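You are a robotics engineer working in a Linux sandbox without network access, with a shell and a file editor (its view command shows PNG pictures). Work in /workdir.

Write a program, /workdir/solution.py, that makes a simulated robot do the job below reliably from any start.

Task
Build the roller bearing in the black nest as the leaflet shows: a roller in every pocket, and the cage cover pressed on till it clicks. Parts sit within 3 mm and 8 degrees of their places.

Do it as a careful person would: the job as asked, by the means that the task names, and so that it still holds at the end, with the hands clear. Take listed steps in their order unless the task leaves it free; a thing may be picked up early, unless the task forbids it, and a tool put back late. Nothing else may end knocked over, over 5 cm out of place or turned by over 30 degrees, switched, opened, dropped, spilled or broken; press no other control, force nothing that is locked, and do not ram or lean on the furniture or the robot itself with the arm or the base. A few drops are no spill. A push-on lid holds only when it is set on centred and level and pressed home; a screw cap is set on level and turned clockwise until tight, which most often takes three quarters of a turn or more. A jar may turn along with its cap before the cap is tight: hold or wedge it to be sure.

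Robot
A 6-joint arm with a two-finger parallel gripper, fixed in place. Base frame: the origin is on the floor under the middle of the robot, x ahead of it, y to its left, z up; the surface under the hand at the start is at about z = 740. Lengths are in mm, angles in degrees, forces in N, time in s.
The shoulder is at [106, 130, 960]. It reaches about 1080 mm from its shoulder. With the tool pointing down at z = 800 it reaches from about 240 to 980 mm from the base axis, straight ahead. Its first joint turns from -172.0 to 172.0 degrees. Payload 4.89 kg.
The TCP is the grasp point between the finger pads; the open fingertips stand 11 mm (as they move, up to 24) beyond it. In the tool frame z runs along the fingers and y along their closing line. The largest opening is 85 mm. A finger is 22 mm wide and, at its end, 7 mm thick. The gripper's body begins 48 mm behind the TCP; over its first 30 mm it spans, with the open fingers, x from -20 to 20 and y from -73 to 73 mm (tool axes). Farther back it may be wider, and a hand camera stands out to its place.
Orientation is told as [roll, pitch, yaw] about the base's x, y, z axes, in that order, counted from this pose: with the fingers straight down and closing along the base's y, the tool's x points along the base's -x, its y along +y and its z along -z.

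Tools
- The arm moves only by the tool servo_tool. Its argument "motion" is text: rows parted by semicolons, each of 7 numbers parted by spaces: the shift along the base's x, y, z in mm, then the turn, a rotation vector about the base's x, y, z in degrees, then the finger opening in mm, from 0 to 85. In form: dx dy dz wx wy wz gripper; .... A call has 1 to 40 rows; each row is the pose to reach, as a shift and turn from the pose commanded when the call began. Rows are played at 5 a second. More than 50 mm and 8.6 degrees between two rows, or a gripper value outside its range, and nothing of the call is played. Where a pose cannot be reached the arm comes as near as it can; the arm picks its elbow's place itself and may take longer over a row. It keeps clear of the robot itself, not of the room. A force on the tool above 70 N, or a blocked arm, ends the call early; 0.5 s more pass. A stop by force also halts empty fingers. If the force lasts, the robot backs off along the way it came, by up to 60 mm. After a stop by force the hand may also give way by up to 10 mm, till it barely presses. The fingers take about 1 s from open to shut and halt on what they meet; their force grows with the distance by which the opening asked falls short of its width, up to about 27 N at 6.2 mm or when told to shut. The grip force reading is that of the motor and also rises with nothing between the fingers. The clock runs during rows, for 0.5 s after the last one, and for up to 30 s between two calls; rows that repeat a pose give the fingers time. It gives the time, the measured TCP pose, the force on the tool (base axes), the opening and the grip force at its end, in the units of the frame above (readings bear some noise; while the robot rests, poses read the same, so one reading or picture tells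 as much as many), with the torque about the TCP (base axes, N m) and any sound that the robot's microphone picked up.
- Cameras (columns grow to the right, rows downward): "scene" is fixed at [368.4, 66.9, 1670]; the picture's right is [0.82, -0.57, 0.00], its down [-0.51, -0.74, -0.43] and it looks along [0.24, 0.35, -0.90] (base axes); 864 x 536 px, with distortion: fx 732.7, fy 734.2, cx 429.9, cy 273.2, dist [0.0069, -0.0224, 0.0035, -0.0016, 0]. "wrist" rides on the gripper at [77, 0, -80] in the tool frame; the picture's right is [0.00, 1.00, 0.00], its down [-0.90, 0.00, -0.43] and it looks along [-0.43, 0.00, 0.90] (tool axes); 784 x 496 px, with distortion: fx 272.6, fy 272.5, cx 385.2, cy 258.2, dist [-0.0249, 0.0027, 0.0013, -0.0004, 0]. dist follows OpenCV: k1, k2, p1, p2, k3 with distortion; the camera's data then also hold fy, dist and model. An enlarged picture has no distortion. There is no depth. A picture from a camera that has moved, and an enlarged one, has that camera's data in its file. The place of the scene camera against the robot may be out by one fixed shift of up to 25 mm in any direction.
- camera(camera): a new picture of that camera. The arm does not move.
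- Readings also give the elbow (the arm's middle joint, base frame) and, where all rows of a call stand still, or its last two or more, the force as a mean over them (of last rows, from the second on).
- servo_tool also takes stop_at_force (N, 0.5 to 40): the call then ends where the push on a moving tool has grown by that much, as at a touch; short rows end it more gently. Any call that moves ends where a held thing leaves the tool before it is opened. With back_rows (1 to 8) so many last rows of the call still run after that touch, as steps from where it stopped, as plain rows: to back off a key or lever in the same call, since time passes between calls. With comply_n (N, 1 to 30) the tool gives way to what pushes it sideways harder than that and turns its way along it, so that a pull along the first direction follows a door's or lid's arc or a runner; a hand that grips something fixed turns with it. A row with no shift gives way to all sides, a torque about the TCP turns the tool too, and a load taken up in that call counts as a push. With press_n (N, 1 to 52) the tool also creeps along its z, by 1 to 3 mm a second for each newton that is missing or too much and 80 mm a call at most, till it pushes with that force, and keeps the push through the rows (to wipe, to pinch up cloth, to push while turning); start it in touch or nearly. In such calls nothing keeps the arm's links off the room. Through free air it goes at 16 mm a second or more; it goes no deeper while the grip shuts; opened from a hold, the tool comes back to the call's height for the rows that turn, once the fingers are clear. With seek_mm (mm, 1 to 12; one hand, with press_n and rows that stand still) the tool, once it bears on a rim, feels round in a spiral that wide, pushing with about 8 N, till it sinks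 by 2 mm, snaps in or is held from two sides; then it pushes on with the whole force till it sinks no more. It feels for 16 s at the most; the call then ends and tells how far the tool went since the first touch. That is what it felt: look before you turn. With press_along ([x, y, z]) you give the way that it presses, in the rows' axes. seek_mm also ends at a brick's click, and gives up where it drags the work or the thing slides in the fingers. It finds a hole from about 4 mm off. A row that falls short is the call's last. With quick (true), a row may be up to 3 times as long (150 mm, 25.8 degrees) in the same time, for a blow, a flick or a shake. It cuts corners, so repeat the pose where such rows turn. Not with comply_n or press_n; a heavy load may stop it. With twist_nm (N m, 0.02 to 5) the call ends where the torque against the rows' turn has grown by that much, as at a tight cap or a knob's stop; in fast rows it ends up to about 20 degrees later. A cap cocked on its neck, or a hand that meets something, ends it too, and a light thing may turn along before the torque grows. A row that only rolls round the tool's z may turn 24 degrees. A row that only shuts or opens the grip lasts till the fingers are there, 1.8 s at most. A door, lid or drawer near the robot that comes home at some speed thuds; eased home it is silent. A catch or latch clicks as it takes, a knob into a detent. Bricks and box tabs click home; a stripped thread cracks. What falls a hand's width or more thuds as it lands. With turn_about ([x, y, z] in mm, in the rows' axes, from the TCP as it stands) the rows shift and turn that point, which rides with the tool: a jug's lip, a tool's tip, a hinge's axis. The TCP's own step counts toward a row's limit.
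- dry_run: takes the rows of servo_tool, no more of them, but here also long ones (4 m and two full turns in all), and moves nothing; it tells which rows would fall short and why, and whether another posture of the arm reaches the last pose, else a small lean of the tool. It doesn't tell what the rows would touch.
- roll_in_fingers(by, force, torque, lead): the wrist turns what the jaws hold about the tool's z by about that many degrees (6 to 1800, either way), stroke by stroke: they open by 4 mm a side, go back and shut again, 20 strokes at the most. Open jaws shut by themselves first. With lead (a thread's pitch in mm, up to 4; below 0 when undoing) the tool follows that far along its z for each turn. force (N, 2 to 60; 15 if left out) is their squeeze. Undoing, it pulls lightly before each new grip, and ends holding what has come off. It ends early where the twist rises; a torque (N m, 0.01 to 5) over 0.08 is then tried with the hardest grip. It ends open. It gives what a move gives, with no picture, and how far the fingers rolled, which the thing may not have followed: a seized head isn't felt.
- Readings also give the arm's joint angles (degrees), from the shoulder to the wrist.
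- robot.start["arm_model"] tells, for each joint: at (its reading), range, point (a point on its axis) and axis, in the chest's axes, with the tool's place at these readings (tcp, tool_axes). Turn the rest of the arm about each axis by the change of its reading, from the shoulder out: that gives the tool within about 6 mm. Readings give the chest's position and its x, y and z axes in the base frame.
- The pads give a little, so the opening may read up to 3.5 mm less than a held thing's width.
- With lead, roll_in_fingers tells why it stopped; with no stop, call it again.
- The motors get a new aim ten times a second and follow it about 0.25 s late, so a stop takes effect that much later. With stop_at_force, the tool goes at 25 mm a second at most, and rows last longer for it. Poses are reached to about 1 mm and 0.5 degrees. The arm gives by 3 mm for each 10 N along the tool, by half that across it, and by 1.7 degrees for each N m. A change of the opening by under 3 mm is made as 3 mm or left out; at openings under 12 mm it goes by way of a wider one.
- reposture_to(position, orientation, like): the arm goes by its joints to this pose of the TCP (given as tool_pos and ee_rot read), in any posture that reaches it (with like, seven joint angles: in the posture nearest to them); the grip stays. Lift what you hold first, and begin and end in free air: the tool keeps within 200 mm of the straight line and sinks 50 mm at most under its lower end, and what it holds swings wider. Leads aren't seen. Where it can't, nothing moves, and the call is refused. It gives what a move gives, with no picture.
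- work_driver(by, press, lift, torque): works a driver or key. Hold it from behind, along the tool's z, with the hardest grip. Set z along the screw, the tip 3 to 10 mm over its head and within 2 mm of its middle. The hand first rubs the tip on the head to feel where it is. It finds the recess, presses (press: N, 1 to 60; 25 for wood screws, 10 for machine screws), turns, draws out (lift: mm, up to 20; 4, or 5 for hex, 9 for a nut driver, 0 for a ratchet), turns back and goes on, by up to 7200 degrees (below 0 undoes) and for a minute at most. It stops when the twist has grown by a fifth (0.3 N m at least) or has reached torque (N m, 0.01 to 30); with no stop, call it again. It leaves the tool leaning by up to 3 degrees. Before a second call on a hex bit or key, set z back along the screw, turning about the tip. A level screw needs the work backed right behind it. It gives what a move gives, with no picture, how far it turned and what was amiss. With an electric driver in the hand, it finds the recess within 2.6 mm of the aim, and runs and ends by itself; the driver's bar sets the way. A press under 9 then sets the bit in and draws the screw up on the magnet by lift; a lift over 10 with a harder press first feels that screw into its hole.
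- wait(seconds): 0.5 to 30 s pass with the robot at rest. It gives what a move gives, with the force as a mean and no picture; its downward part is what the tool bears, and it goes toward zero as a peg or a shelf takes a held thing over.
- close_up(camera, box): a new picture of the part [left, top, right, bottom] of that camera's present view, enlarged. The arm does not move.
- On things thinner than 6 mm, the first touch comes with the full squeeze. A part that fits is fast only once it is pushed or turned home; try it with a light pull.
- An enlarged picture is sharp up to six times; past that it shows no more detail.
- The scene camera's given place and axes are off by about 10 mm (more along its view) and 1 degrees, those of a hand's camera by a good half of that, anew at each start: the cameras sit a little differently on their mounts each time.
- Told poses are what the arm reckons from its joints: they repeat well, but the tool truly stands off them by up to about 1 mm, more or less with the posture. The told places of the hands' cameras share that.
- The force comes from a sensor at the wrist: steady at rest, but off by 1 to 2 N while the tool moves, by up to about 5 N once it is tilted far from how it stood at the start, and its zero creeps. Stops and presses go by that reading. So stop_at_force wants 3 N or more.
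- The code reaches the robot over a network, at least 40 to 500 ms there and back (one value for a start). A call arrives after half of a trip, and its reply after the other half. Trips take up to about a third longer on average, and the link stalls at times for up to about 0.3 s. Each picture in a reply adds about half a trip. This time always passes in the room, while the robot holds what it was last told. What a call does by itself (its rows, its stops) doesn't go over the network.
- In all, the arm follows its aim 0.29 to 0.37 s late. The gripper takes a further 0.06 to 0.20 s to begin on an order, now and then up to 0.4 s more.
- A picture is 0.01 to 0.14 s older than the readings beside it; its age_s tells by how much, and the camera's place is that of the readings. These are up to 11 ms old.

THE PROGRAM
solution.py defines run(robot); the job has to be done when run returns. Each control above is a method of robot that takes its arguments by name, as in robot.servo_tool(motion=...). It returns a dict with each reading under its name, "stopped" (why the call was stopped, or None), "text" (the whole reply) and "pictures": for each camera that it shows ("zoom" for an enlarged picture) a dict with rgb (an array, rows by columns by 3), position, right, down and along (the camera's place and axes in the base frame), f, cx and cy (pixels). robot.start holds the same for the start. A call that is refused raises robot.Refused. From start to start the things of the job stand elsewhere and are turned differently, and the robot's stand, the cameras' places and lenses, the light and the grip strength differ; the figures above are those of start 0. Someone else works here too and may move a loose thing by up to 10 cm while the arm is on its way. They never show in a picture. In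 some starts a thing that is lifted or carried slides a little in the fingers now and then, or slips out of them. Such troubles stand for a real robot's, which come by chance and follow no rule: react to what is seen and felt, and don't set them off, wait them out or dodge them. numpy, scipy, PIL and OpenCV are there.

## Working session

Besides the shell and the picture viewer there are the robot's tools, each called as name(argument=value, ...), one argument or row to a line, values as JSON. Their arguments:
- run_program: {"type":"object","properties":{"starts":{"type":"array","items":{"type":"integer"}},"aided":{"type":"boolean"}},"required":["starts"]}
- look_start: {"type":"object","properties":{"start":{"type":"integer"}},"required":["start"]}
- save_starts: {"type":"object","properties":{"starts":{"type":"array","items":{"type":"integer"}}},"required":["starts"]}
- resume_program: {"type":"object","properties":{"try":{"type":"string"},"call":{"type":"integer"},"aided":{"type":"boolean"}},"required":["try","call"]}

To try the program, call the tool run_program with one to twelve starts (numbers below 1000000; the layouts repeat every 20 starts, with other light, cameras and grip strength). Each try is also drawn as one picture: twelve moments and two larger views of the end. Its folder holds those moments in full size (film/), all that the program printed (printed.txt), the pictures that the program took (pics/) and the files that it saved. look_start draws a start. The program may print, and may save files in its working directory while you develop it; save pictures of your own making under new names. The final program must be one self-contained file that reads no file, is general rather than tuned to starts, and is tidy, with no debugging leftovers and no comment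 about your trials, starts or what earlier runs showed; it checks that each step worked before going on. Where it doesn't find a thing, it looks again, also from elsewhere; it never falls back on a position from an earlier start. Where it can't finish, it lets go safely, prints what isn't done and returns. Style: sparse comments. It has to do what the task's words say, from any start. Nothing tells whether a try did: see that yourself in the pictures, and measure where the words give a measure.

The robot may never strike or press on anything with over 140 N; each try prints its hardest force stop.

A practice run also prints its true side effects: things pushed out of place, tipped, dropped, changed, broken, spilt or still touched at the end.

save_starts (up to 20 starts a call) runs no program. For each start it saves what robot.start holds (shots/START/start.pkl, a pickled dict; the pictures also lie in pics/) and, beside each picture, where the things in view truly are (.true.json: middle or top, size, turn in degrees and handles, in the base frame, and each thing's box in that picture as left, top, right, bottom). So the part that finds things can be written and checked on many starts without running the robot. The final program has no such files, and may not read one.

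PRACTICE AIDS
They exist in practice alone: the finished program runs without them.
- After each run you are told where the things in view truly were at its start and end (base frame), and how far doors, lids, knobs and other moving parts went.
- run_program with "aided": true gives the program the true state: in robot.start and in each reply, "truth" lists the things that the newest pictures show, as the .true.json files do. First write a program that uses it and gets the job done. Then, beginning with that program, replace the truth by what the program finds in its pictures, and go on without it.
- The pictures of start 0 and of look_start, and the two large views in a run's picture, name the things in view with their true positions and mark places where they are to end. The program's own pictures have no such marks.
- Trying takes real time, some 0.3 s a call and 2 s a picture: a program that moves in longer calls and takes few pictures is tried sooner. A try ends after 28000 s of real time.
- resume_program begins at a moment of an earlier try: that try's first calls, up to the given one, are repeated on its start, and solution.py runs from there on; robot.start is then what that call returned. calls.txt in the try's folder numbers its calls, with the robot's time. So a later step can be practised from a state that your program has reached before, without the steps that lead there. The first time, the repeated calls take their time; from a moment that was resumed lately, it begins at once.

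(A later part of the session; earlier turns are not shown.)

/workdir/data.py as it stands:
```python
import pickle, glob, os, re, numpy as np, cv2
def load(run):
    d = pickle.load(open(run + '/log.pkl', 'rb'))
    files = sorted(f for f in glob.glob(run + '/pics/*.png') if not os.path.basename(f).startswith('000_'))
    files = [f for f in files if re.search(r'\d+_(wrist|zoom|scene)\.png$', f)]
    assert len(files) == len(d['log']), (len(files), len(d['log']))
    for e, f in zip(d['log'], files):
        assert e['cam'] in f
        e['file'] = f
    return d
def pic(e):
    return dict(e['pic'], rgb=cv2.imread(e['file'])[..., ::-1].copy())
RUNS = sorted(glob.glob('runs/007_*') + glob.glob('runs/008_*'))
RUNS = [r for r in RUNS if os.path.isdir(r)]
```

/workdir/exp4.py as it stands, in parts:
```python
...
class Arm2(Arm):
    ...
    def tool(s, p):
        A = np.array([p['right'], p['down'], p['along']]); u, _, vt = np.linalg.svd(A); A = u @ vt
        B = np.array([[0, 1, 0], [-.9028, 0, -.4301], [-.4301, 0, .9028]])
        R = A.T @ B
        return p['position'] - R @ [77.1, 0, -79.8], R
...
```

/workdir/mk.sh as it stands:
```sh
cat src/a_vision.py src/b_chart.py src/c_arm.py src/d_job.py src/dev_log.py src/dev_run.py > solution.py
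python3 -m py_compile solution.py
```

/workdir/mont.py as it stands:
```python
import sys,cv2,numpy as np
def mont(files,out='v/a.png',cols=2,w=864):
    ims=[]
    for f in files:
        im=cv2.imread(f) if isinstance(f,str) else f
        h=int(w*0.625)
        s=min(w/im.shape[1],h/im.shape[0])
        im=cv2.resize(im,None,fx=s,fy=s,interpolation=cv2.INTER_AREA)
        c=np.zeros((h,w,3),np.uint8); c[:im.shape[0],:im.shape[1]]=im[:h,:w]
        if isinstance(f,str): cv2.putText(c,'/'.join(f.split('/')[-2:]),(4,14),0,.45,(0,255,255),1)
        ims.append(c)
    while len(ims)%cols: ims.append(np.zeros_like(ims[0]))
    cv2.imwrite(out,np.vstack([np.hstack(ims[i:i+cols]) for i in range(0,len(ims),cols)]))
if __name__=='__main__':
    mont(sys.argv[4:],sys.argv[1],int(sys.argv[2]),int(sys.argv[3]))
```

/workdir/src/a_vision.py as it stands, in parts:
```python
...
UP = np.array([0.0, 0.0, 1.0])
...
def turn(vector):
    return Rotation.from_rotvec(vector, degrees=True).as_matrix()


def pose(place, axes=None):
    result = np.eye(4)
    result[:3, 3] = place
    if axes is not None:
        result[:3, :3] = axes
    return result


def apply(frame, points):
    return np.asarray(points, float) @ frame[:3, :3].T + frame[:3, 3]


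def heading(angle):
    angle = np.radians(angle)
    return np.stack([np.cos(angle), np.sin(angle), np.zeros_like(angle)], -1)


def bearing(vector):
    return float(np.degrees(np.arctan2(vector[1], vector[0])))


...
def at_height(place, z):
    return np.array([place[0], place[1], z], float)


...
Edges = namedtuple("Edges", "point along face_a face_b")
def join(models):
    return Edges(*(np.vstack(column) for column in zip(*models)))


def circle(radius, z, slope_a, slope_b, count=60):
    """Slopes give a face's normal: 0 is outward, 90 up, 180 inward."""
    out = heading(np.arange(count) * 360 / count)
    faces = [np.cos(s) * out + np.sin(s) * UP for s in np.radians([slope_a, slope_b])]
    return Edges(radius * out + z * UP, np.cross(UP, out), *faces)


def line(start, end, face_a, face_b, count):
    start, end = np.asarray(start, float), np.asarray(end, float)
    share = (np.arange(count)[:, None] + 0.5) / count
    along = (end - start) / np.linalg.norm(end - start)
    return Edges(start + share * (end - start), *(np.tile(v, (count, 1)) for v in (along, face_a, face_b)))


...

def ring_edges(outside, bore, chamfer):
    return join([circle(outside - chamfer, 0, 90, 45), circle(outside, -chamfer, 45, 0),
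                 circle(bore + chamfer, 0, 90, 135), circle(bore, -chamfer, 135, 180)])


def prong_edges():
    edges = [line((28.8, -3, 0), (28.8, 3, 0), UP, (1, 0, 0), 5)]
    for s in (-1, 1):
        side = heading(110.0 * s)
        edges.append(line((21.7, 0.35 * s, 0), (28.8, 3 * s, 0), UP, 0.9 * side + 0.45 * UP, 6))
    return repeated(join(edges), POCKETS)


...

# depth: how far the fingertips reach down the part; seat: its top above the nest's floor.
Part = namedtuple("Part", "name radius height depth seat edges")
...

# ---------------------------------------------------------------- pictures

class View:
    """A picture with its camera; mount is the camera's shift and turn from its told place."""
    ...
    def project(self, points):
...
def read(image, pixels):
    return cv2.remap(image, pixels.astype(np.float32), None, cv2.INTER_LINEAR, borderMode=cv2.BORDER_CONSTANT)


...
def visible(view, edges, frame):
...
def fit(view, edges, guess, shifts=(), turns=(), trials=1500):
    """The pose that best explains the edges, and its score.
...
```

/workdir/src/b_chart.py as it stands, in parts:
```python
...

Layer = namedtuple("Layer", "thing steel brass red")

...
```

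run_program(
  starts=[42,46,55,25,3,7],
  aided=true,
)

```text
start 42: the program ran to its end; ended at 392 s after 235 calls; force stops 0; side effects: none; picture: runs/009_start42/film.png
truly, at the start (base frame, mm): outer ring middle [706.0, 500.0, 753.0], turned -167.0 degrees; inner ring middle [483.0, 447.0, 753.0], turned -115.0 degrees; brass cage middle [676.0, 718.0, 752.0], turned -6.0 degrees; steel roller middle [756.0, 218.0, 750.0], turned -26.0 degrees; steel roller middle [530.0, 375.0, 750.0], turned -81.0 degrees; steel roller middle [734.0, 38.0, 750.0], turned 86.0 degrees; steel roller middle [737.0, 110.0, 750.0], turned 16.0 degrees; steel roller middle [787.0, 197.0, 750.0], turned -27.0 degrees; steel roller middle [456.0, 194.0, 750.0], turned 107.0 degrees; steel roller middle [807.0, 365.0, 750.0], turned 109.0 degrees; steel roller middle [778.0, 462.0, 750.0], turned 46.0 degrees; steel roller middle [568.0, 247.0, 750.0], turned 35.0 degrees; brass cage cover middle [675.0, 611.0, 760.0], turned -85.0 degrees; roller holder middle [657.0, 170.0, 747.0], turned -90.0 degrees; bearing nest middle [637.0, 360.0, 761.0], turned -90.0 degrees
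truly, at the end (base frame, mm): outer ring middle [637.0, 360.0, 773.0], turned -175.0 degrees; inner ring middle [637.0, 360.0, 773.0], turned -130.0 degrees; brass cage middle [637.0, 360.0, 772.0], turned -29.0 degrees; steel roller middle [613.0, 364.0, 773.0], turned -16.0 degrees; steel roller middle [661.0, 364.0, 773.0], turned -73.0 degrees; steel roller middle [659.0, 348.0, 773.0], turned 123.0 degrees; steel roller middle [646.0, 337.0, 773.0], turned 36.0 degrees; steel roller middle [616.0, 348.0, 773.0], turned -16.0 degrees; steel roller middle [629.0, 336.0, 773.0], turned 129.0 degrees; steel roller middle [621.0, 379.0, 773.0], turned 115.0 degrees; steel roller middle [637.0, 385.0, 773.0], turned 41.0 degrees; steel roller middle [653.0, 379.0, 773.0], turned 42.0 degrees; brass cage cover middle [637.0, 360.0, 787.0], turned -139.0 degrees; bearing nest middle [637.0, 360.0, 761.0], turned -90.0 degrees; leaflet middle [931.0, 360.0, 873.0], turned -90.0 degrees; roller holder middle [657.0, 170.0, 747.0], turned -90.0 degrees
finished 235

start 46: the program ran to its end; ended at 445 s after 279 calls; force stops 0; side effects: none; picture: runs/009_start46/film.png
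truly, at the start (base frame, mm): outer ring middle [340.0, 508.0, 753.0], turned -173.0 degrees; inner ring middle [376.0, 723.0, 753.0], turned -4.0 degrees; brass cage middle [646.0, 722.0, 752.0], turned -16.0 degrees; steel roller middle [625.0, 501.0, 750.0], turned 161.0 degrees; steel roller middle [510.0, 474.0, 750.0], turned -169.0 degrees; steel roller middle [730.0, 725.0, 750.0], turned -25.0 degrees; steel roller middle [394.0, 678.0, 750.0], turned 77.0 degrees; steel roller middle [625.0, 431.0, 750.0], turned 179.0 degrees; steel roller middle [572.0, 672.0, 750.0], turned -108.0 degrees; steel roller middle [522.0, 711.0, 750.0], turned 11.0 degrees; steel roller middle [457.0, 744.0, 750.0], turned 103.0 degrees; steel roller middle [793.0, 652.0, 750.0], turned 33.0 degrees; brass cage cover middle [186.0, 633.0, 760.0], turned -16.0 degrees; bearing nest middle [490.0, 587.0, 761.0], turned 0.0 degrees; ring pedestal middle [186.0, 633.0, 750.0], turned -16.0 degrees
truly, at the end (base frame, mm): outer ring middle [490.0, 586.0, 773.0], turned -178.0 degrees; inner ring middle [490.0, 587.0, 773.0], turned -18.0 degrees; brass cage middle [491.0, 587.0, 772.0], turned -49.0 degrees; steel roller middle [466.0, 582.0, 773.0], turned 160.0 degrees; steel roller middle [512.0, 599.0, 773.0], turned -161.0 degrees; steel roller middle [507.0, 569.0, 773.0], turned -9.0 degrees; steel roller middle [482.0, 610.0, 773.0], turned 66.0 degrees; steel roller middle [491.0, 562.0, 773.0], turned -165.0 degrees; steel roller middle [499.0, 610.0, 773.0], turned -98.0 degrees; steel roller middle [469.0, 599.0, 773.0], turned 7.0 degrees; steel roller middle [475.0, 568.0, 773.0], turned 81.0 degrees; steel roller middle [514.0, 583.0, 773.0], turned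 24.0 degrees; brass cage cover middle [491.0, 587.0, 787.0], turned -39.0 degrees; bearing nest middle [490.0, 587.0, 761.0], turned 0.0 degrees; roller holder middle [680.0, 607.0, 747.0], turned 0.0 degrees; leaflet middle [478.0, 880.0, 873.0], turned 0.0 degrees
finished 279

start 55: the program ran to its end; ended at 459 s after 234 calls; force stops 0; side effects: none; picture: runs/009_start55/film.png
truly, at the start (base frame, mm): outer ring middle [287.0, 544.0, 753.0], turned 168.0 degrees; inner ring middle [113.0, 508.0, 753.0], turned 94.0 degrees; brass cage middle [537.0, 700.0, 752.0], turned 84.0 degrees; steel roller middle [393.0, 595.0, 750.0], turned 128.0 degrees; steel roller middle [625.0, 430.0, 750.0], turned 58.0 degrees; steel roller middle [684.0, 724.0, 750.0], turned -45.0 degrees; steel roller middle [562.0, 452.0, 750.0], turned 35.0 degrees; steel roller middle [406.0, 703.0, 750.0], turned 15.0 degrees; steel roller middle [491.0, 437.0, 750.0], turned -67.0 degrees; steel roller middle [588.0, 560.0, 750.0], turned 107.0 degrees; steel roller middle [770.0, 587.0, 750.0], turned -48.0 degrees; steel roller middle [704.0, 505.0, 750.0], turned -156.0 degrees; brass cage cover middle [328.0, 674.0, 760.0], turned 35.0 degrees; bearing nest middle [490.0, 587.0, 761.0], turned 0.0 degrees; roller holder middle [680.0, 607.0, 747.0], turned 0.0 degrees; ring pedestal middle [328.0, 674.0, 750.0], turned 35.0 degrees
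truly, at the end (base frame, mm): outer ring middle [490.0, 587.0, 773.0], turned 157.0 degrees; inner ring middle [490.0, 587.0, 773.0], turned 69.0 degrees; brass cage middle [490.0, 587.0, 772.0], turned 74.0 degrees; steel roller middle [511.0, 600.0, 773.0], turned 125.0 degrees; steel roller middle [476.0, 567.0, 773.0], turned 82.0 degrees; steel roller middle [507.0, 569.0, 773.0], turned -111.0 degrees; steel roller middle [466.0, 581.0, 773.0], turned 62.0 degrees; steel roller middle [481.0, 610.0, 773.0], turned 16.0 degrees; steel roller middle [468.0, 598.0, 773.0], turned -62.0 degrees; steel roller middle [497.0, 611.0, 773.0], turned 119.0 degrees; steel roller middle [515.0, 584.0, 773.0], turned -36.0 degrees; steel roller middle [492.0, 563.0, 773.0], turned -149.0 degrees; brass cage cover middle [490.0, 587.0, 787.0], turned 20.0 degrees; bearing nest middle [490.0, 587.0, 761.0], turned 0.0 degrees; roller holder middle [680.0, 607.0, 747.0], turned 0.0 degrees; leaflet middle [519.0, 856.0, 873.0], turned 0.0 degrees
finished 234

start 25: the program ran to its end; ended at 412 s after 234 calls; force stops 0; side effects: none; picture: runs/009_start25/film.png
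truly, at the start (base frame, mm): outer ring middle [579.0, 691.0, 753.0], turned -171.0 degrees; inner ring middle [669.0, 760.0, 753.0], turned -92.0 degrees; brass cage middle [818.0, 524.0, 752.0], turned -69.0 degrees; steel roller middle [520.0, 273.0, 750.0], turned 98.0 degrees; steel roller middle [832.0, 384.0, 750.0], turned 52.0 degrees; steel roller middle [590.0, 299.0, 750.0], turned 156.0 degrees; steel roller middle [659.0, 108.0, 750.0], turned -28.0 degrees; steel roller middle [789.0, 391.0, 750.0], turned -67.0 degrees; steel roller middle [588.0, 249.0, 750.0], turned -171.0 degrees; steel roller middle [496.0, 186.0, 750.0], turned -154.0 degrees; steel roller middle [801.0, 246.0, 750.0], turned -124.0 degrees; steel roller middle [568.0, 422.0, 750.0], turned -108.0 degrees; brass cage cover middle [749.0, 627.0, 760.0], turned -62.0 degrees; roller holder middle [707.0, 220.0, 747.0], turned -90.0 degrees
truly, at the end (base frame, mm): outer ring middle [686.0, 410.0, 773.0], turned 168.0 degrees; inner ring middle [687.0, 410.0, 773.0], turned -113.0 degrees; brass cage middle [687.0, 411.0, 772.0], turned -67.0 degrees; steel roller middle [680.0, 387.0, 773.0], turned 98.0 degrees; steel roller middle [686.0, 435.0, 773.0], turned 59.0 degrees; steel roller middle [670.0, 429.0, 773.0], turned 171.0 degrees; steel roller middle [708.0, 399.0, 773.0], turned -16.0 degrees; steel roller middle [711.0, 416.0, 773.0], turned -61.0 degrees; steel roller middle [663.0, 414.0, 773.0], turned -163.0 degrees; steel roller middle [696.0, 388.0, 773.0], turned -148.0 degrees; steel roller middle [666.0, 398.0, 773.0], turned -113.0 degrees; steel roller middle [702.0, 430.0, 773.0], turned -114.0 degrees; brass cage cover middle [687.0, 411.0,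 787.0], turned -148.0 degrees; bearing nest middle [687.0, 410.0, 761.0], turned -90.0 degrees; leaflet middle [981.0, 410.0, 873.0], turned -90.0 degrees; ring pedestal middle [749.0, 627.0, 750.0], turned -62.0 degrees
finished 234

start 3: the program ran to its end; ended at 588 s after 317 calls; force stops 0; side effects: none; picture: runs/009_start3/film.png
truly, at the start (base frame, mm): outer ring middle [536.0, 436.0, 753.0], turned 91.0 degrees; inner ring middle [510.0, 555.0, 753.0], turned -97.0 degrees; brass cage middle [673.0, 442.0, 752.0], turned -91.0 degrees; steel roller middle [742.0, 463.0, 750.0], turned -135.0 degrees; steel roller middle [387.0, 295.0, 750.0], turned -90.0 degrees; steel roller middle [607.0, 221.0, 750.0], turned 22.0 degrees; steel roller middle [737.0, 389.0, 750.0], turned -7.0 degrees; steel roller middle [556.0, 44.0, 750.0], turned -57.0 degrees; steel roller middle [421.0, 288.0, 750.0], turned -30.0 degrees; steel roller middle [615.0, 479.0, 750.0], turned -176.0 degrees; steel roller middle [731.0, 116.0, 750.0], turned 128.0 degrees; steel roller middle [671.0, 0.0, 750.0], turned 37.0 degrees; brass cage cover middle [673.0, 559.0, 760.0], turned -87.0 degrees
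truly, at the end (base frame, mm): outer ring middle [587.0, 310.0, 773.0], turned 78.0 degrees; inner ring middle [587.0, 310.0, 773.0], turned -121.0 degrees; brass cage middle [587.0, 310.0, 772.0], turned -92.0 degrees; steel roller middle [567.0, 323.0, 773.0], turned -147.0 degrees; steel roller middle [602.0, 291.0, 773.0], turned -109.0 degrees; steel roller middle [609.0, 321.0, 773.0], turned -11.0 degrees; steel roller middle [450.0, 271.0, 746.0], turned -16.0 degrees; steel roller middle [579.0, 333.0, 773.0], turned 153.0 degrees; steel roller middle [563.0, 307.0, 773.0], turned 132.0 degrees; steel roller middle [587.0, 286.0, 773.0], turned 82.0 degrees; brass cage cover middle [673.0, 559.0, 760.0], turned -87.0 degrees; roller holder middle [607.0, 120.0, 747.0], turned -90.0 degrees
FAILED Trouble('no roller could be picked up') 317

start 7: the program ran to its end; ended at 421 s after 234 calls; force stops 0; side effects: none; picture: runs/009_start7/film.png
truly, at the start (base frame, mm): outer ring middle [468.0, 568.0, 753.0], turned 178.0 degrees; inner ring middle [619.0, 412.0, 753.0], turned 117.0 degrees; brass cage middle [707.0, 395.0, 752.0], turned -103.0 degrees; steel roller middle [490.0, 173.0, 750.0], turned 46.0 degrees; steel roller middle [452.0, 276.0, 750.0], turned -51.0 degrees; steel roller middle [555.0, 149.0, 750.0], turned 23.0 degrees; steel roller middle [516.0, -41.0, 750.0], turned -118.0 degrees; steel roller middle [523.0, 157.0, 750.0], turned 90.0 degrees; steel roller middle [717.0, 106.0, 750.0], turned 131.0 degrees; steel roller middle [458.0, 336.0, 750.0], turned -132.0 degrees; steel roller middle [627.0, 346.0, 750.0], turned -106.0 degrees; steel roller middle [698.0, 228.0, 750.0], turned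 -25.0 degrees; brass cage cover middle [584.0, 582.0, 760.0], turned -53.0 degrees; roller holder middle [607.0, 70.0, 747.0], turned -90.0 degrees; oil can middle [917.0, -110.0, 833.0], turned -82.0 degrees; bearing nest middle [587.0, 260.0, 761.0], turned -90.0 degrees
truly, at the end (base frame, mm): outer ring middle [587.0, 260.0, 773.0], turned 148.0 degrees; inner ring middle [587.0, 260.0, 773.0], turned 106.0 degrees; brass cage middle [587.0, 260.0, 772.0], turned -117.0 degrees; steel roller middle [564.0, 267.0, 773.0], turned 43.0 degrees; steel roller middle [564.0, 250.0, 773.0], turned -55.0 degrees; steel roller middle [590.0, 284.0, 773.0], turned 96.0 degrees; steel roller middle [606.0, 245.0, 773.0], turned -95.0 degrees; steel roller middle [574.0, 281.0, 773.0], turned 89.0 degrees; steel roller middle [593.0, 236.0, 773.0], turned 143.0 degrees; steel roller middle [576.0, 238.0, 773.0], turned -144.0 degrees; steel roller middle [611.0, 261.0, 773.0], turned -168.0 degrees; steel roller middle [605.0, 277.0, 773.0], turned -20.0 degrees; brass cage cover middle [587.0, 260.0, 787.0], turned -78.0 degrees; bearing nest middle [587.0, 260.0, 761.0], turned -90.0 degrees; leaflet middle [862.0, 331.0, 873.0], turned -90.0 degrees; roller holder middle [607.0, 70.0, 747.0], turned -90.0 degrees
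finished 234
```

```bash
cd /workdir && cut -c1-190 runs/009_start3/debug.txt | grep -v ' plan \| gap ' | head -90
```

```text
16/p7 t=33 mount [-2.3 0.1 -1.8 -0.6 -0.0 0.3] [586.1 310.1 760.0] 0.09
34/p15 t=66 locate outer ring [535.1 434.6 767.0] [-0.5 1.1 0.0] 0.53
39/p16 t=77 in hand outer ring [-0.5 -0.0 0.2] 0.52 [-0.5 -0.0 0.2] [-0.0 0.3 0.0] 0.52
40/p16 t=83 insert outer ring [586.1 310.1 786.2] False (586.70 310.20 786.30) (0.20 0.20 -1.70)
44/p17 t=87 seated outer ring [-0.0 -0.4 -0.7] 0.57
48/p19 t=92 locate cage [673.1 442.1 764.0] [-1.0 0.0 0.0] 0.67
50/p20 t=96 locate cage [672.1 442.1 764.0] [-0.2 -0.0 0.0] 0.67
55/p21 t=107 in hand cage [0.7 0.3 -0.1] 0.66 [0.8 0.3 -0.2] [0.0 -0.4 0.1] 0.66
56/p21 t=111 insert cage [586.1 310.1 807.9] False (586.50 310.60 808.10) (0.00 0.10 -0.80)
60/p22 t=116 seated cage [-0.5 0.7 0.5] 0.80
60/p22 t=116 cage [-0.5 0.7 0.0] 7.51 0.82
65/p24 t=124 locate inner ring [508.1 554.6 767.0] [0.2 0.5 0.0] 0.67
70/p25 t=135 in hand inner ring [-0.7 0.1 0.5] 0.60 [-0.7 0.1 0.5] [0.1 0.1 -0.0] 0.60
71/p25 t=140 insert inner ring [586.1 310.1 811.2] False (586.70 310.30 811.40) (0.50 0.00 0.00)
75/p26 t=145 seated inner ring [-0.1 -0.0 -2.1] 0.68
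75/p26 t=145 cage [-0.6 0.2 0.0] 7.51 0.82
80/p28 t=154 locate roller [605.6 220.1 760.0] [0.5 1.5 0.0] 0.69
85/p29 t=164 in hand roller [0.8 0.0 -0.7] 0.53 [1.3 -0.0 -1.3] [-0.5 -0.3 -0.0] 0.54
86/p29 t=168 insert roller [608.1 321.5 812.3] False (608.90 321.80 812.30) (0.00 0.60 0.50)
90/p30 t=173 seated roller [0.1 0.4 -1.1] 0.66
90/p30 t=173 cage [-0.3 0.4 0.0] 7.03 0.82
95/p32 t=181 locate roller [736.1 389.6 760.0] [0.3 -0.4 0.0] 0.57
100/p33 t=191 in hand roller [-0.0 0.1 0.1] 0.53 [0.7 0.1 -0.8] [-0.1 -0.1 -0.0] 0.54
101/p33 t=195 insert roller [595.8 332.9 812.3] False (596.20 333.00 812.20) (0.10 0.30 0.60)
105/p34 t=200 seated roller [-0.4 -0.2 -1.1] 0.70
105/p34 t=200 cage [-0.4 0.2 0.0] 6.99 0.80
110/p36 t=208 locate roller [613.1 478.1 760.0] [1.4 0.8 0.0] 0.59
115/p37 t=218 in hand roller [0.8 -0.0 -0.2] 0.64 [1.1 0.1 -0.6] [0.5 -0.5 0.0] 0.65
   [116] stopped in row 10: the force on the tool changed by as much  [579.5, 333.9, 819.3] [0.5, 0.6, 0.3] heard=None
116/p37 t=222 insert roller [578.9 333.8 812.3] True (579.50 333.90 819.30) (0.50 0.60 0.30)
119/p38 t=225 in hand roller [0.3 -0.1 0.4] 0.65 [1.1 0.1 -0.6] [0.7 -0.5 0.0] 0.66
120/p38 t=229 insert roller [578.9 333.8 812.3] False (579.10 334.20 812.80) (0.00 0.00 0.40)
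124/p39 t=233 seated roller [-0.5 -0.5 0.7] 0.69
124/p39 t=233 cage [-0.4 0.2 0.0] 7.29 0.80
129/p41 t=242 locate roller [740.6 463.1 760.0] [0.8 0.2 0.0] 0.61
134/p42 t=253 in hand roller [-0.0 0.2 -0.8] 0.57 [5.6 -0.2 -8.4] [-0.1 -2.6 -0.0] 0.60
135/p42 t=256 insert roller [565.2 323.5 812.3] False (565.80 323.50 812.80) (0.50 0.80 0.40)
139/p43 t=262 seated roller [0.0 -0.2 -0.4] 0.68
139/p43 t=262 cage [-0.5 0.2 0.0] 7.27 0.79
144/p45 t=270 locate roller [728.6 116.6 760.0] [1.2 -0.4 0.0] 0.61
149/p46 t=282 in hand roller [0.7 0.0 -0.8] 0.65 [1.4 -0.3 -1.8] [-1.3 -0.4 0.0] 0.66
150/p46 t=286 insert roller [561.5 306.9 812.3] False (562.20 307.10 812.90) (0.20 0.50 0.10)
154/p47 t=291 seated roller [0.1 0.5 0.9] 0.64
154/p47 t=291 cage [-0.3 0.1 0.0] 7.25 0.77
159/p49 t=301 locate roller [554.6 46.1 760.0] [0.6 -2.2 0.0] 0.55
165/p50 t=315 in hand roller [0.4 0.2 0.1] 0.61 [1.2 -0.1 -0.9] [-1.1 -0.2 -0.0] 0.64
166/p50 t=318 insert roller [569.3 291.9 812.3] False (570.30 292.30 812.20) (0.60 0.20 0.50)
170/p51 t=324 seated roller [-0.2 -0.0 0.4] 0.63
170/p51 t=324 cage [-0.4 0.1 0.0] 7.26 0.76
175/p53 t=333 locate roller [668.6 1.1 760.0] [1.3 -0.8 0.0] 0.63
180/p54 t=344 in hand roller [0.1 0.0 -0.6] 0.50 [-0.8 0.2 0.5] [1.6 0.5 -0.0] 0.49
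181/p54 t=348 insert roller [584.9 285.3 812.3] False (585.30 285.90 812.60) (0.30 -0.10 0.30)
185/p55 t=353 seated roller [0.2 0.7 1.7] 0.54
185/p55 t=353 cage [-0.4 0.1 0.0] 7.73 0.77
190/p57 t=361 locate roller [419.6 287.6 760.0] [0.9 0.7 0.0] 0.54
   [194] stopped in row 5: the held thing left the tool; the commande [508.9, 289.5, 832.1] [0.3, -0.1, -0.1] heard=None
194/p57 t=371 SLIPPED (508.90 289.50 832.10) stopped in row 5: the held thing left the tool; the commanded pose is now the measured one 0.00
214/p65 t=404 locate roller [443.6 272.6 760.0] [-3.3 -5.7 0.0] 0.16
219/p67 t=412 locate roller [443.6 269.6 760.0] [-3.4 -4.0 0.0] 0.16
224/p69 t=420 locate roller [385.1 293.6 760.0] [0.7 1.1 0.0] 0.48
229/p70 t=430 in hand roller [-0.5 0.1 0.4] 0.54 [0.1 -0.1 -0.3] [-0.2 0.6 -0.0] 0.56
230/p70 t=434 insert roller [601.3 290.5 812.3] False (601.70 291.20 812.30) (0.80 0.30 0.70)
234/p71 t=440 seated roller [-0.3 0.4 0.5] 0.59
234/p71 t=440 cage [-0.2 0.2 0.0] 8.04 0.76
239/p73 t=448 locate roller [443.6 271.1 760.0] [-2.5 -6.0 0.0] 0.15
244/p75 t=456 locate roller [445.1 268.1 760.0] [-5.7 -1.7 0.0] 0.18
264/p83 t=493 locate roller [451.1 268.1 760.0] [-4.7 3.1 0.0] 0.16
271/p85 t=504 locate roller [445.1 266.6 760.0] [3.1 3.0 0.0] 0.21
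304/p99 t=564 locate roller [448.1 268.1 760.0] [-1.9 2.9 0.0] 0.15
Traceback (most recent call last):
  File "solution.py", line 999, in run
    job.run(); print('finished', robot.n)
    ~~~~~~~^^
  File "solution.py", line 700, in run
    self.install(part)
    ~~~~~~~~~~~~^^^^^^
  File "solution.py", line 940, in install
    self.insert(part, self.fetch(part))
                      ~~~~~~~~~~^^^^^^
  File "solution.py", line 857, in fetch
    raise Trouble(f"no {part.name} could be picked up")
<run_path>.Trouble: no roller could be picked up
```

```bash
cd /workdir && for s in 46; do cut -c1-190 runs/009_start$s/debug.txt | grep -v ' plan \| gap \| cage \[' | head -70; done
```

```text
16/p7 t=29 mount [5.7 -6.9 -0.3 -0.2 -0.1 -0.1] [490.8 587.0 760.0] 0.09
34/p15 t=59 locate outer ring [340.8 509.0 767.0] [-0.4 -0.2 0.0] 0.55
39/p16 t=69 in hand outer ring [-0.2 -0.1 -0.3] 0.54 [-0.3 -0.1 -0.3] [0.0 0.4 -0.0] 0.54
40/p16 t=74 insert outer ring [490.8 587.0 786.2] False (490.60 586.30 785.90) (0.50 0.20 -2.30)
44/p17 t=78 seated outer ring [0.1 0.1 -0.7] 0.62
68/p24 t=115 locate inner ring [376.8 722.0 767.0] [0.0 0.8 0.0] 0.61
73/p25 t=124 in hand inner ring [0.0 -0.2 0.3] 0.67 [0.0 -0.2 0.4] [0.1 -0.2 0.0] 0.67
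74/p25 t=129 insert inner ring [490.8 587.0 811.2] False (491.20 586.30 811.10) (-0.10 0.90 -0.60)
78/p26 t=133 seated inner ring [-0.4 0.1 -1.6] 0.70
83/p28 t=140 locate roller [508.8 473.0 760.0] [1.3 1.8 0.0] 0.65
89/p29 t=150 in hand roller [0.6 -0.3 -0.1] 0.51 [0.7 -0.4 -0.2] [-1.1 0.1 0.0] 0.53
90/p29 t=153 insert roller [511.9 600.1 812.3] False (511.70 599.50 812.60) (0.30 0.20 -0.10)
94/p30 t=157 seated roller [-0.4 -0.3 -0.5] 0.58
99/p32 t=163 locate roller [571.8 671.0 760.0] [0.7 1.7 0.0] 0.62
104/p33 t=172 in hand roller [0.4 0.0 -0.1] 0.59 [0.7 0.0 -0.4] [-0.1 0.3 0.0] 0.59
105/p33 t=175 insert roller [498.6 610.6 812.3] False (498.50 609.80 812.50) (-0.60 0.20 -0.30)
109/p34 t=179 seated roller [-0.5 -0.3 0.2] 0.40
114/p36 t=185 locate roller [522.3 710.0 760.0] [-3.2 6.0 0.0] 0.02
122/p39 t=195 locate roller [393.3 677.0 760.0] [0.9 1.0 0.0] 0.54
127/p40 t=204 in hand roller [0.1 -0.2 -0.7] 0.58 [-0.1 -0.3 -0.6] [-0.7 -0.0 -0.0] 0.58
   [128] stopped in row 10: the force on the tool changed by as much  [481.6, 609.5, 819.0] [-0.3, -0.3, -0.4] heard=None
128/p40 t=207 insert roller [481.6 610.1 812.3] True (481.60 609.50 819.00) (-0.30 -0.30 -0.40)
131/p41 t=209 in hand roller [-0.1 -0.1 -0.5] 0.57 [0.0 -0.2 -0.7] [-0.6 -0.2 -0.0] 0.59
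132/p41 t=212 insert roller [481.6 610.1 812.3] False (481.70 609.50 812.20) (-0.60 0.10 0.50)
136/p42 t=217 seated roller [0.6 0.9 -2.9] 0.60
141/p44 t=224 locate roller [435.3 713.0 760.0] [0.4 1.7 0.0] 0.54
146/p45 t=233 in hand roller [0.8 -0.0 -0.8] 0.60 [1.4 -0.1 -1.4] [-0.5 -0.3 -0.0] 0.61
147/p45 t=236 insert roller [469.2 599.1 812.3] False (469.30 598.90 812.10) (-0.30 -0.10 0.00)
151/p46 t=240 seated roller [0.2 0.2 -0.3] 0.66
156/p48 t=247 locate roller [624.3 500.0 760.0] [1.0 1.6 0.0] 0.63
161/p49 t=256 in hand roller [0.8 -0.2 -0.6] 0.58 [0.7 -0.2 -0.5] [-0.3 -0.2 -0.0] 0.58
162/p49 t=260 insert roller [466.5 582.4 812.3] False (466.40 581.50 812.30) (-0.20 0.30 -0.20)
166/p50 t=264 seated roller [-1.0 0.1 -3.3] 0.65
171/p52 t=271 locate roller [457.8 743.0 760.0] [-0.2 1.4 0.0] 0.55
176/p53 t=280 in hand roller [0.7 0.0 -0.6] 0.68 [0.7 -0.1 -0.8] [-0.3 0.1 0.0] 0.68
177/p53 t=283 insert roller [475.2 567.8 812.3] False (475.30 566.80 812.40) (-0.40 0.00 0.00)
181/p54 t=288 seated roller [-0.1 -0.0 -1.6] 0.64
186/p56 t=295 locate roller [624.3 431.0 760.0] [1.4 0.7 0.0] 0.59
191/p57 t=305 in hand roller [0.1 0.1 -0.1] 0.63 [1.2 -0.2 -1.2] [-0.9 -0.8 0.0] 0.66
192/p57 t=308 insert roller [491.3 562.2 812.3] False (491.10 562.00 811.70) (-0.10 -0.50 0.10)
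196/p58 t=313 seated roller [-0.3 -0.3 -2.1] 0.63
201/p60 t=320 locate roller [729.3 723.5 760.0] [1.1 1.6 0.0] 0.49
207/p61 t=331 in hand roller [0.8 -0.0 -0.7] 0.71 [0.9 -0.1 -0.8] [-0.5 -0.3 -0.0] 0.71
   [208] stopped in row 9: the force on the tool changed by as much a [504.5, 565.3, 821.6] [-0.5, -0.8, 0.3] heard=None
208/p61 t=334 insert roller [504.2 565.6 814.6] True (504.50 565.30 821.60) (-0.50 -0.80 0.30)
211/p62 t=336 in hand roller [0.7 -0.0 -0.5] 0.70 [0.7 0.2 -0.6] [1.0 0.0 -0.0] 0.70
212/p62 t=340 insert roller [504.2 565.6 814.6] False (504.30 565.30 815.10) (-0.60 -0.50 0.80)
216/p63 t=344 seated roller [0.6 -0.3 -4.4] 0.64
221/p65 t=352 locate roller [792.3 650.0 760.0] [1.0 1.8 0.0] 0.50
   [225] stopped in row 8: the held thing left the tool; the commande [636.4, 611.4, 834.1] [-1.0, -0.4, 0.5] heard=None
225/p65 t=360 SLIPPED (636.40 611.40 834.10) stopped in row 8: the held thing left the tool; the commanded pose is now the measured one 0.00
245/p73 t=390 locate roller [700.8 630.5 767.0] [2.0 1.2 0.0] 0.50
251/p74 t=401 in hand roller [0.8 -0.4 0.5] 0.36 [6.0 0.1 -6.6] [0.4 0.5 -0.0] 0.64
253/p74 t=405 insert roller [519.6 587.2 812.4] False (519.20 587.00 812.50) (-0.40 -0.20 0.20)
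257/p75 t=409 seated roller [-0.2 0.1 -2.0] 0.57
262/p77 t=416 locate cover [186.3 633.5 763.0] [-0.1 0.1 0.0] 0.53
267/p78 t=426 in hand cover [0.4 -0.1 -0.6] 0.59 [0.4 -0.1 -0.6] [0.1 -0.1 0.0] 0.59
268/p78 t=429 insert cover [490.8 587.0 807.8] False (490.70 586.50 807.90) (-0.10 0.50 -0.70)
272/p79 t=433 seated cover [-0.2 0.3 1.4] 0.72
   [275] stopped in row 19: the force on the tool changed by as much  [491.4, 586.2, 810.8] [-0.3, 0.8, 0.5] heard=snap
275/p79 t=441 press (491.40 586.20 810.80) (-0.30 0.80 0.50) snap
278/p80 t=444 seated cover [0.1 0.0 0.3] 0.75
```

```bash
cd /workdir && for s in 42 55 25 7; do echo == $s; grep -h 'SLIP\|stopped in\|press' runs/009_start$s/debug.txt | cut -c1-150; done; python3 - <<'EOF'
import re,glob,numpy as np
np.set_printoptions(precision=2,suppress=True,linewidth=200)
rows={}
for f in sorted(glob.glob('runs/009_*/debug.txt')):
    for l in open(f):
        m=re.match(r'\S+ t=\d+ (in hand|seated|locate) ([a-z ]+?) (\[.*)',l)
        if m: rows.setdefault((m[1],m[2]),[]).append([float(x) for x in re.findall(r'-?\d+\.?\d*',m[3])])
for k,a in sorted(rows.items()):
    a=np.array(a); a=a[:,3:] if k[0]=='locate' else a
    print(k,len(a)); print('   p0 ',a.min(0)); print('   med',np.median(a,0)); print('   max',a.max(0))
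EOF
```

```text
== 42
   [231] stopped in row 18: the force on the tool changed by as much  [637.8, 359.2, 812.7] [0.4, -0.7, 2.7] heard=snap
231/p66 t=387 press (637.80 359.20 812.70) (0.40 -0.70 2.70) snap
== 55
   [230] stopped in row 19: the force on the tool changed by as much  [491.1, 586.3, 811.6] [0.5, -0.2, 1.5] heard=snap
230/p66 t=454 press (491.10 586.30 811.60) (0.50 -0.20 1.50) snap
== 25
   [230] stopped in row 20: the force on the tool changed by as much  [686.7, 411.1, 812.8] [0.2, -0.5, 3.5] heard=snap
230/p66 t=406 press (686.70 411.10 812.80) (0.20 -0.50 3.50) snap
== 7
   [230] stopped in row 18: the force on the tool changed by as much  [587.7, 260.5, 812.7] [-1.7, 0.0, 3.8] heard=snap
230/p66 t=416 press (587.70 260.50 812.70) (-1.70 0.00 3.80) snap
('in hand', 'cage') 6
   p0  [ 0.4  -0.3  -0.8   0.22  0.4  -0.4  -0.9  -1.   -0.6   0.    0.6 ]
   med [ 0.75 -0.15 -0.15  0.66  0.8  -0.2  -0.15  0.   -0.35  0.1   0.66]
   max [0.8  0.3  0.8  0.66 1.1  0.3  3.6  0.3  1.4  0.7  0.66]
('in hand', 'cover') 5
   p0  [-0.1  -0.1  -0.6   0.48 -0.1  -0.1  -0.6  -0.3  -0.2   0.    0.58]
   med [ 0.4   0.1  -0.2   0.59  0.6   0.1  -0.6   0.1   0.    0.    0.59]
   max [ 0.7   0.2   0.7   0.63  0.9   0.1  -0.2   0.5   0.1   0.    0.63]
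('in hand', 'inner ring') 6
   p0  [-0.7  -0.2   0.1   0.59 -0.7  -0.2   0.1  -0.4  -0.2  -0.    0.6 ]
   med [-0.2   0.    0.5   0.62 -0.2   0.05  0.5   0.05  0.1   0.    0.62]
   max [ 0.1   0.3   0.8   0.68  0.1   0.3   0.9   0.2   0.3  -0.    0.68]
('in hand', 'outer ring') 6
   p0  [-0.5  -0.1  -0.3   0.5  -0.5  -0.1  -0.3  -0.1  -0.2   0.    0.51]
   med [-0.15  0.    0.    0.53 -0.2   0.05  0.05  0.1   0.25  0.    0.53]
   max [0.2  0.2  0.5  0.59 0.2  0.3  0.6  0.4  0.4  0.   0.59]
('in hand', 'roller') 56
   p0  [-0.8  -0.4  -0.8   0.36 -1.4  -0.4  -8.4  -1.3  -2.6  -0.    0.44]
   med [ 0.25  0.1  -0.3   0.58  0.5   0.   -0.6  -0.15 -0.05  0.    0.59]
   max [ 0.8   0.4   0.8   0.71  6.    0.5   1.2   1.6   0.9  -0.    0.71]
('locate', 'cage') 12
   p0  [-1.   -0.1   0.    0.59]
   med [-0.1   0.15  0.    0.68]
   max [1.   0.9  0.   0.72]
('locate', 'cover') 5
   p0  [-2.9  -0.1   0.    0.53]
   med [-0.6  0.8  0.   0.6]
   max [0.   6.   0.   0.63]
('locate', 'inner ring') 6
   p0  [-0.5   0.1   0.    0.59]
   med [0.2  0.55 0.   0.62]
   max [0.9  1.4  0.   0.67]
('locate', 'outer ring') 6
   p0  [-0.5  -0.2   0.    0.52]
   med [-0.1   0.65  0.    0.54]
   max [0.5  1.1  0.   0.55]
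('locate', 'roller') 63
   p0  [-5.7  -6.    0.    0.02]
   med [0.7  0.7  0.   0.59]
   max [3.1  6.   0.   0.72]
('seated', 'cage') 6
   p0  [-0.5  -0.6   0.1   0.78]
   med [-0.2   0.1   0.5   0.81]
   max [0.3  0.7  0.9  0.82]
('seated', 'cover') 10
   p0  [-0.3  -0.2  -0.1   0.72]
   med [0.05 0.05 0.65 0.77]
   max [0.2  0.4  1.5  0.78]
('seated', 'inner ring') 6
   p0  [-0.4  -0.5  -2.1   0.68]
   med [-0.2   0.1  -1.7   0.72]
   max [-0.    0.2  -1.4   0.75]
('seated', 'outer ring') 6
   p0  [-0.1  -0.4  -1.    0.57]
   med [ 0.    0.1  -0.7   0.64]
   max [ 0.2  0.4 -0.5  0.7]
('seated', 'roller') 53
   p0  [-1.  -0.7 -4.4  0.4]
   med [-0.1   0.1  -1.2   0.66]
   max [1.   1.   1.7  0.74]
```

View /workdir/runs/009_start55/film.png

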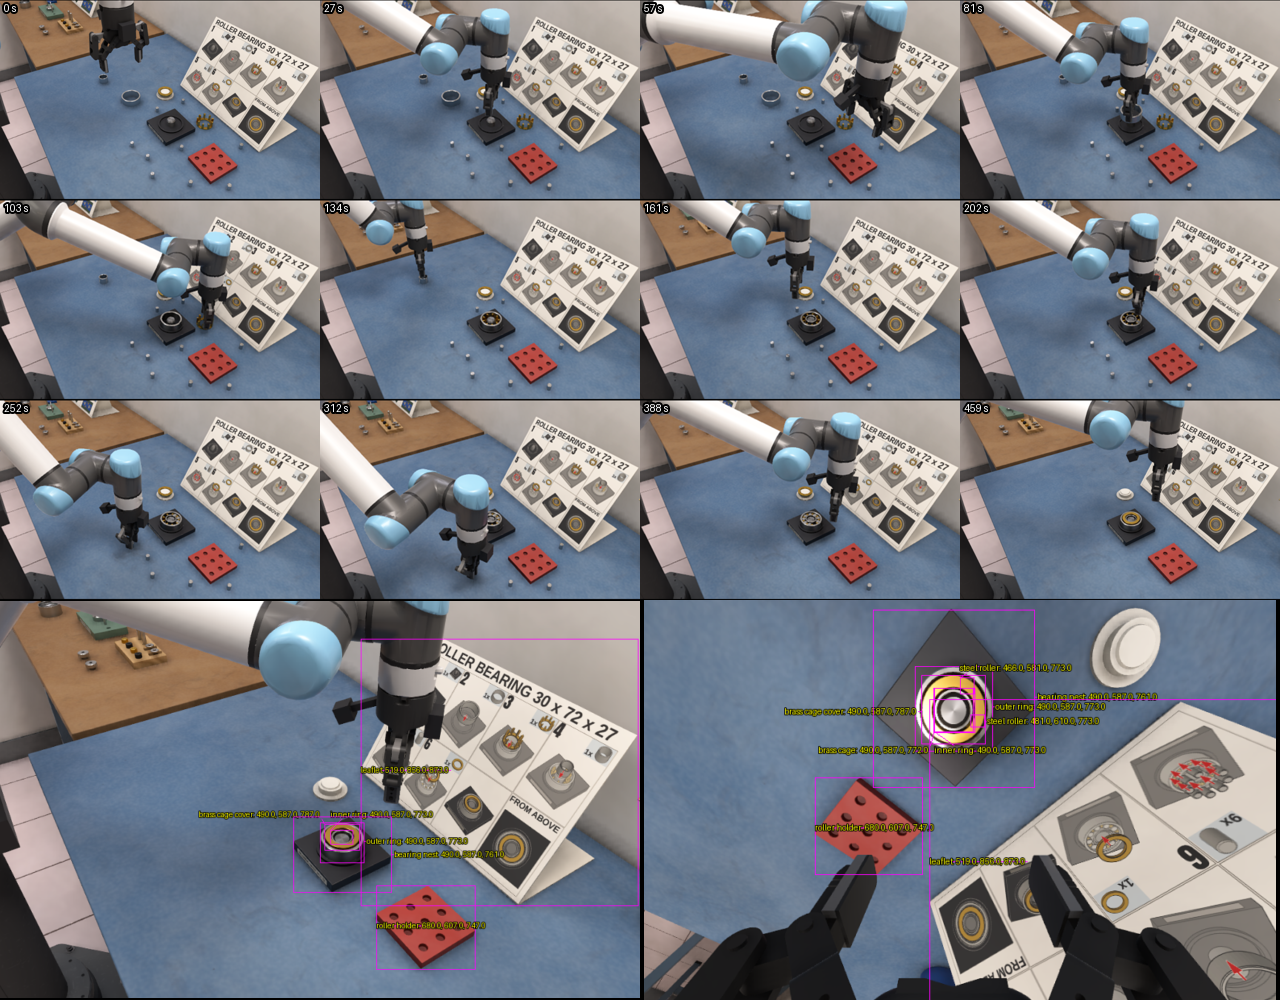

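```bash
cd /workdir && python3 - <<'EOF'
s=open('src/a_vision.py').read()
a=s.index("def ring_edges"); b=s.index("def prong_edges")
s=s[:a]+'''def end_edges(outside, bore, chamfer):
    edges = [circle(outside - chamfer, 0, 90, 45), circle(outside, -chamfer, 45, 0)]
    if bore:
        edges += [circle(bore + chamfer, 0, 90, 135), circle(bore, -chamfer, 135, 180)]
    return join(edges)


'''+s[b:]
a=s.index("# depth: how far"); b=s.index("# ---------------------------------------------------------------- pictures")
s=s[:a]+'''
@dataclass(frozen=True, eq=False)
class Part:
    name: str
    radius: float
    height: float
    depth: float  # how far down the part the fingertips reach
    seat: float  # its top above the nest's floor once it is in place
    edges: Edges


OUTER = Part("outer ring", 36.0, 27.0, 17.0, 27.0, end_edges(35.85, 30.85, 0.95))
CAGE = Part("cage", 28.8, 24.0, 10.0, 24.0, join([prong_edges(), circle(19.4, -21.4, 90, 180, 40)]))
INNER = Part("inner ring", 18.6, 27.0, 12.0, 27.0, end_edges(18.42, 14.85, 0.85))
ROLLER = Part("roller", 6.0, 20.0, 10.0, 23.0, end_edges(5.95, 0, 0.9))
COVER = Part("cover", 29.0, 6.0, 6.0, 30.0, end_edges(29.05, 19.35, 0.6))


def moved(edges, frame):
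    return Edges(apply(frame, edges.point), *(column @ frame[:3, :3].T for column in edges[1:]))


def body_edges(part, sight):
    """Both ends and the outline of a cylinder about its middle, seen along sight in its own axes."""
    half = UP * part.height / 2
    edges = [moved(part.edges, pose(half)), moved(part.edges, pose(-half, turn([180, 0, 0])))]
    side = part.radius * heading(bearing(sight) + 90)
    return join(edges + [line(s * side - 0.9 * half, s * side + 0.9 * half, -sight, -sight, 40) for s in (-1, 1)])


'''+s[b:]
open('src/a_vision.py','w').write(s)
s=open('src/b_chart.py').read()
s=s.replace('''Layer = namedtuple''','''def fit_lying(view, part, middle, reach):
    """The pose of a part that lies on its side near middle, and the fit's score."""
    def attempt(frame, reach, spin, trials):
        sight = (frame[:3, 3] - view.eye) @ frame[:3, :3]
        edges = body_edges(part, sight / np.linalg.norm(sight))
        return fit(view, edges, frame, [[reach, 0, 0], [0, reach, 0]], [UP * spin], trials)

    guesses = (pose(middle, turn(UP * yaw) @ turn([0, 90, 0])) for yaw in range(0, 180, 20))
    frame, _ = max((attempt(guess, reach, 11, 2000) for guess in guesses), key=lambda found: found[1])
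    frame, score = attempt(frame, 1, 3, 1000)
    return frame @ pose(UP * part.height / 2), score


Layer = namedtuple''')
open('src/b_chart.py','w').write(s)
EOF
cat > viz.py <<'EOF'
def draw(view, edges, frame, im=None, col=(0,0,255)):
    im = view.rgb[...,::-1].astype(np.uint8).copy() if im is None else im
    e = visible(view, edges, frame)
    for p in view.project(apply(frame, e.point)): cv2.circle(im, (int(p[0]*8),int(p[1]*8)), 12, col, -1, cv2.LINE_AA, 3)
    return im
def V(d, e): return View(pic(e), d['mount'], e['gap'], d.get('table'))
EOF
cat > t9.py <<'EOF'
exec(open('src/a_vision.py').read()+open('src/b_chart.py').read()+open('viz.py').read())
from data import *
from mont import mont
import time
np.set_printoptions(precision=2,suppress=True,linewidth=200)
ims=[]
def go(v,c,truth=''):
    t=time.time(); f,s=fit_lying(v,ROLLER,np.array(c,float)+[3,-3,0],7); m=f@pose([0,0,-10])
    print(m[:3,3]-c,round(bearing(f[:3,2]),1),round(s,2),truth,round(time.time()-t,1))
    sight=(m[:3,3]-v.eye)@m[:3,:3]; ims.append(draw(v,body_edges(ROLLER,sight/np.linalg.norm(sight)),m))
for r in ('runs/007_start1','runs/008_start61'):
    d=load(r); t=[t for t in d['T'] if t['tilt']>45][0]
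    for e in [e for e in d['log'] if 'roller' in e['tag']][:2]: go(V(d,e),t['centre'],t['yaw'])
    e=[e for e in d['log'] if 'roller' in e['tag']][5]; v=V(d,e); go(v,at_height(v.tool[:3,3],746),'standing')
d=load('runs/009_start3')
for k in (65,67,73,83,85,99): go(V(d,d['log'][k-1]),[449.5,270.5,746])
mont(ims,'v/a.png',4,450)
EOF
python3 t9.py
```

```text
[-0.78 -1.13  0.  ] 155.0 0.34 66.0 1.4
[-0.69 -0.9   0.  ] 155.1 0.41 66.0 1.4
[ 0.25 -1.16  0.  ] 53.9 0.16 standing 1.3
[0.15 0.53 0.  ] 154.9 0.38 66.0 1.3
[0.35 0.69 0.  ] 155.3 0.46 66.0 1.4
[ 0.1 -0.3  0. ] 60.4 0.21 standing 1.4
[-0.82  0.92  0.  ] 74.7 0.46  1.2
[-0.84  0.69  0.  ] 74.6 0.47  1.2
[-1.03  0.74  0.  ] 74.6 0.4  1.2
[-0.78  0.71  0.  ] 74.5 0.42  1.4
[-0.67  0.44  0.  ] 74.4 0.47  1.3
[-0.85  0.67  0.  ] 74.6 0.42  1.3
```

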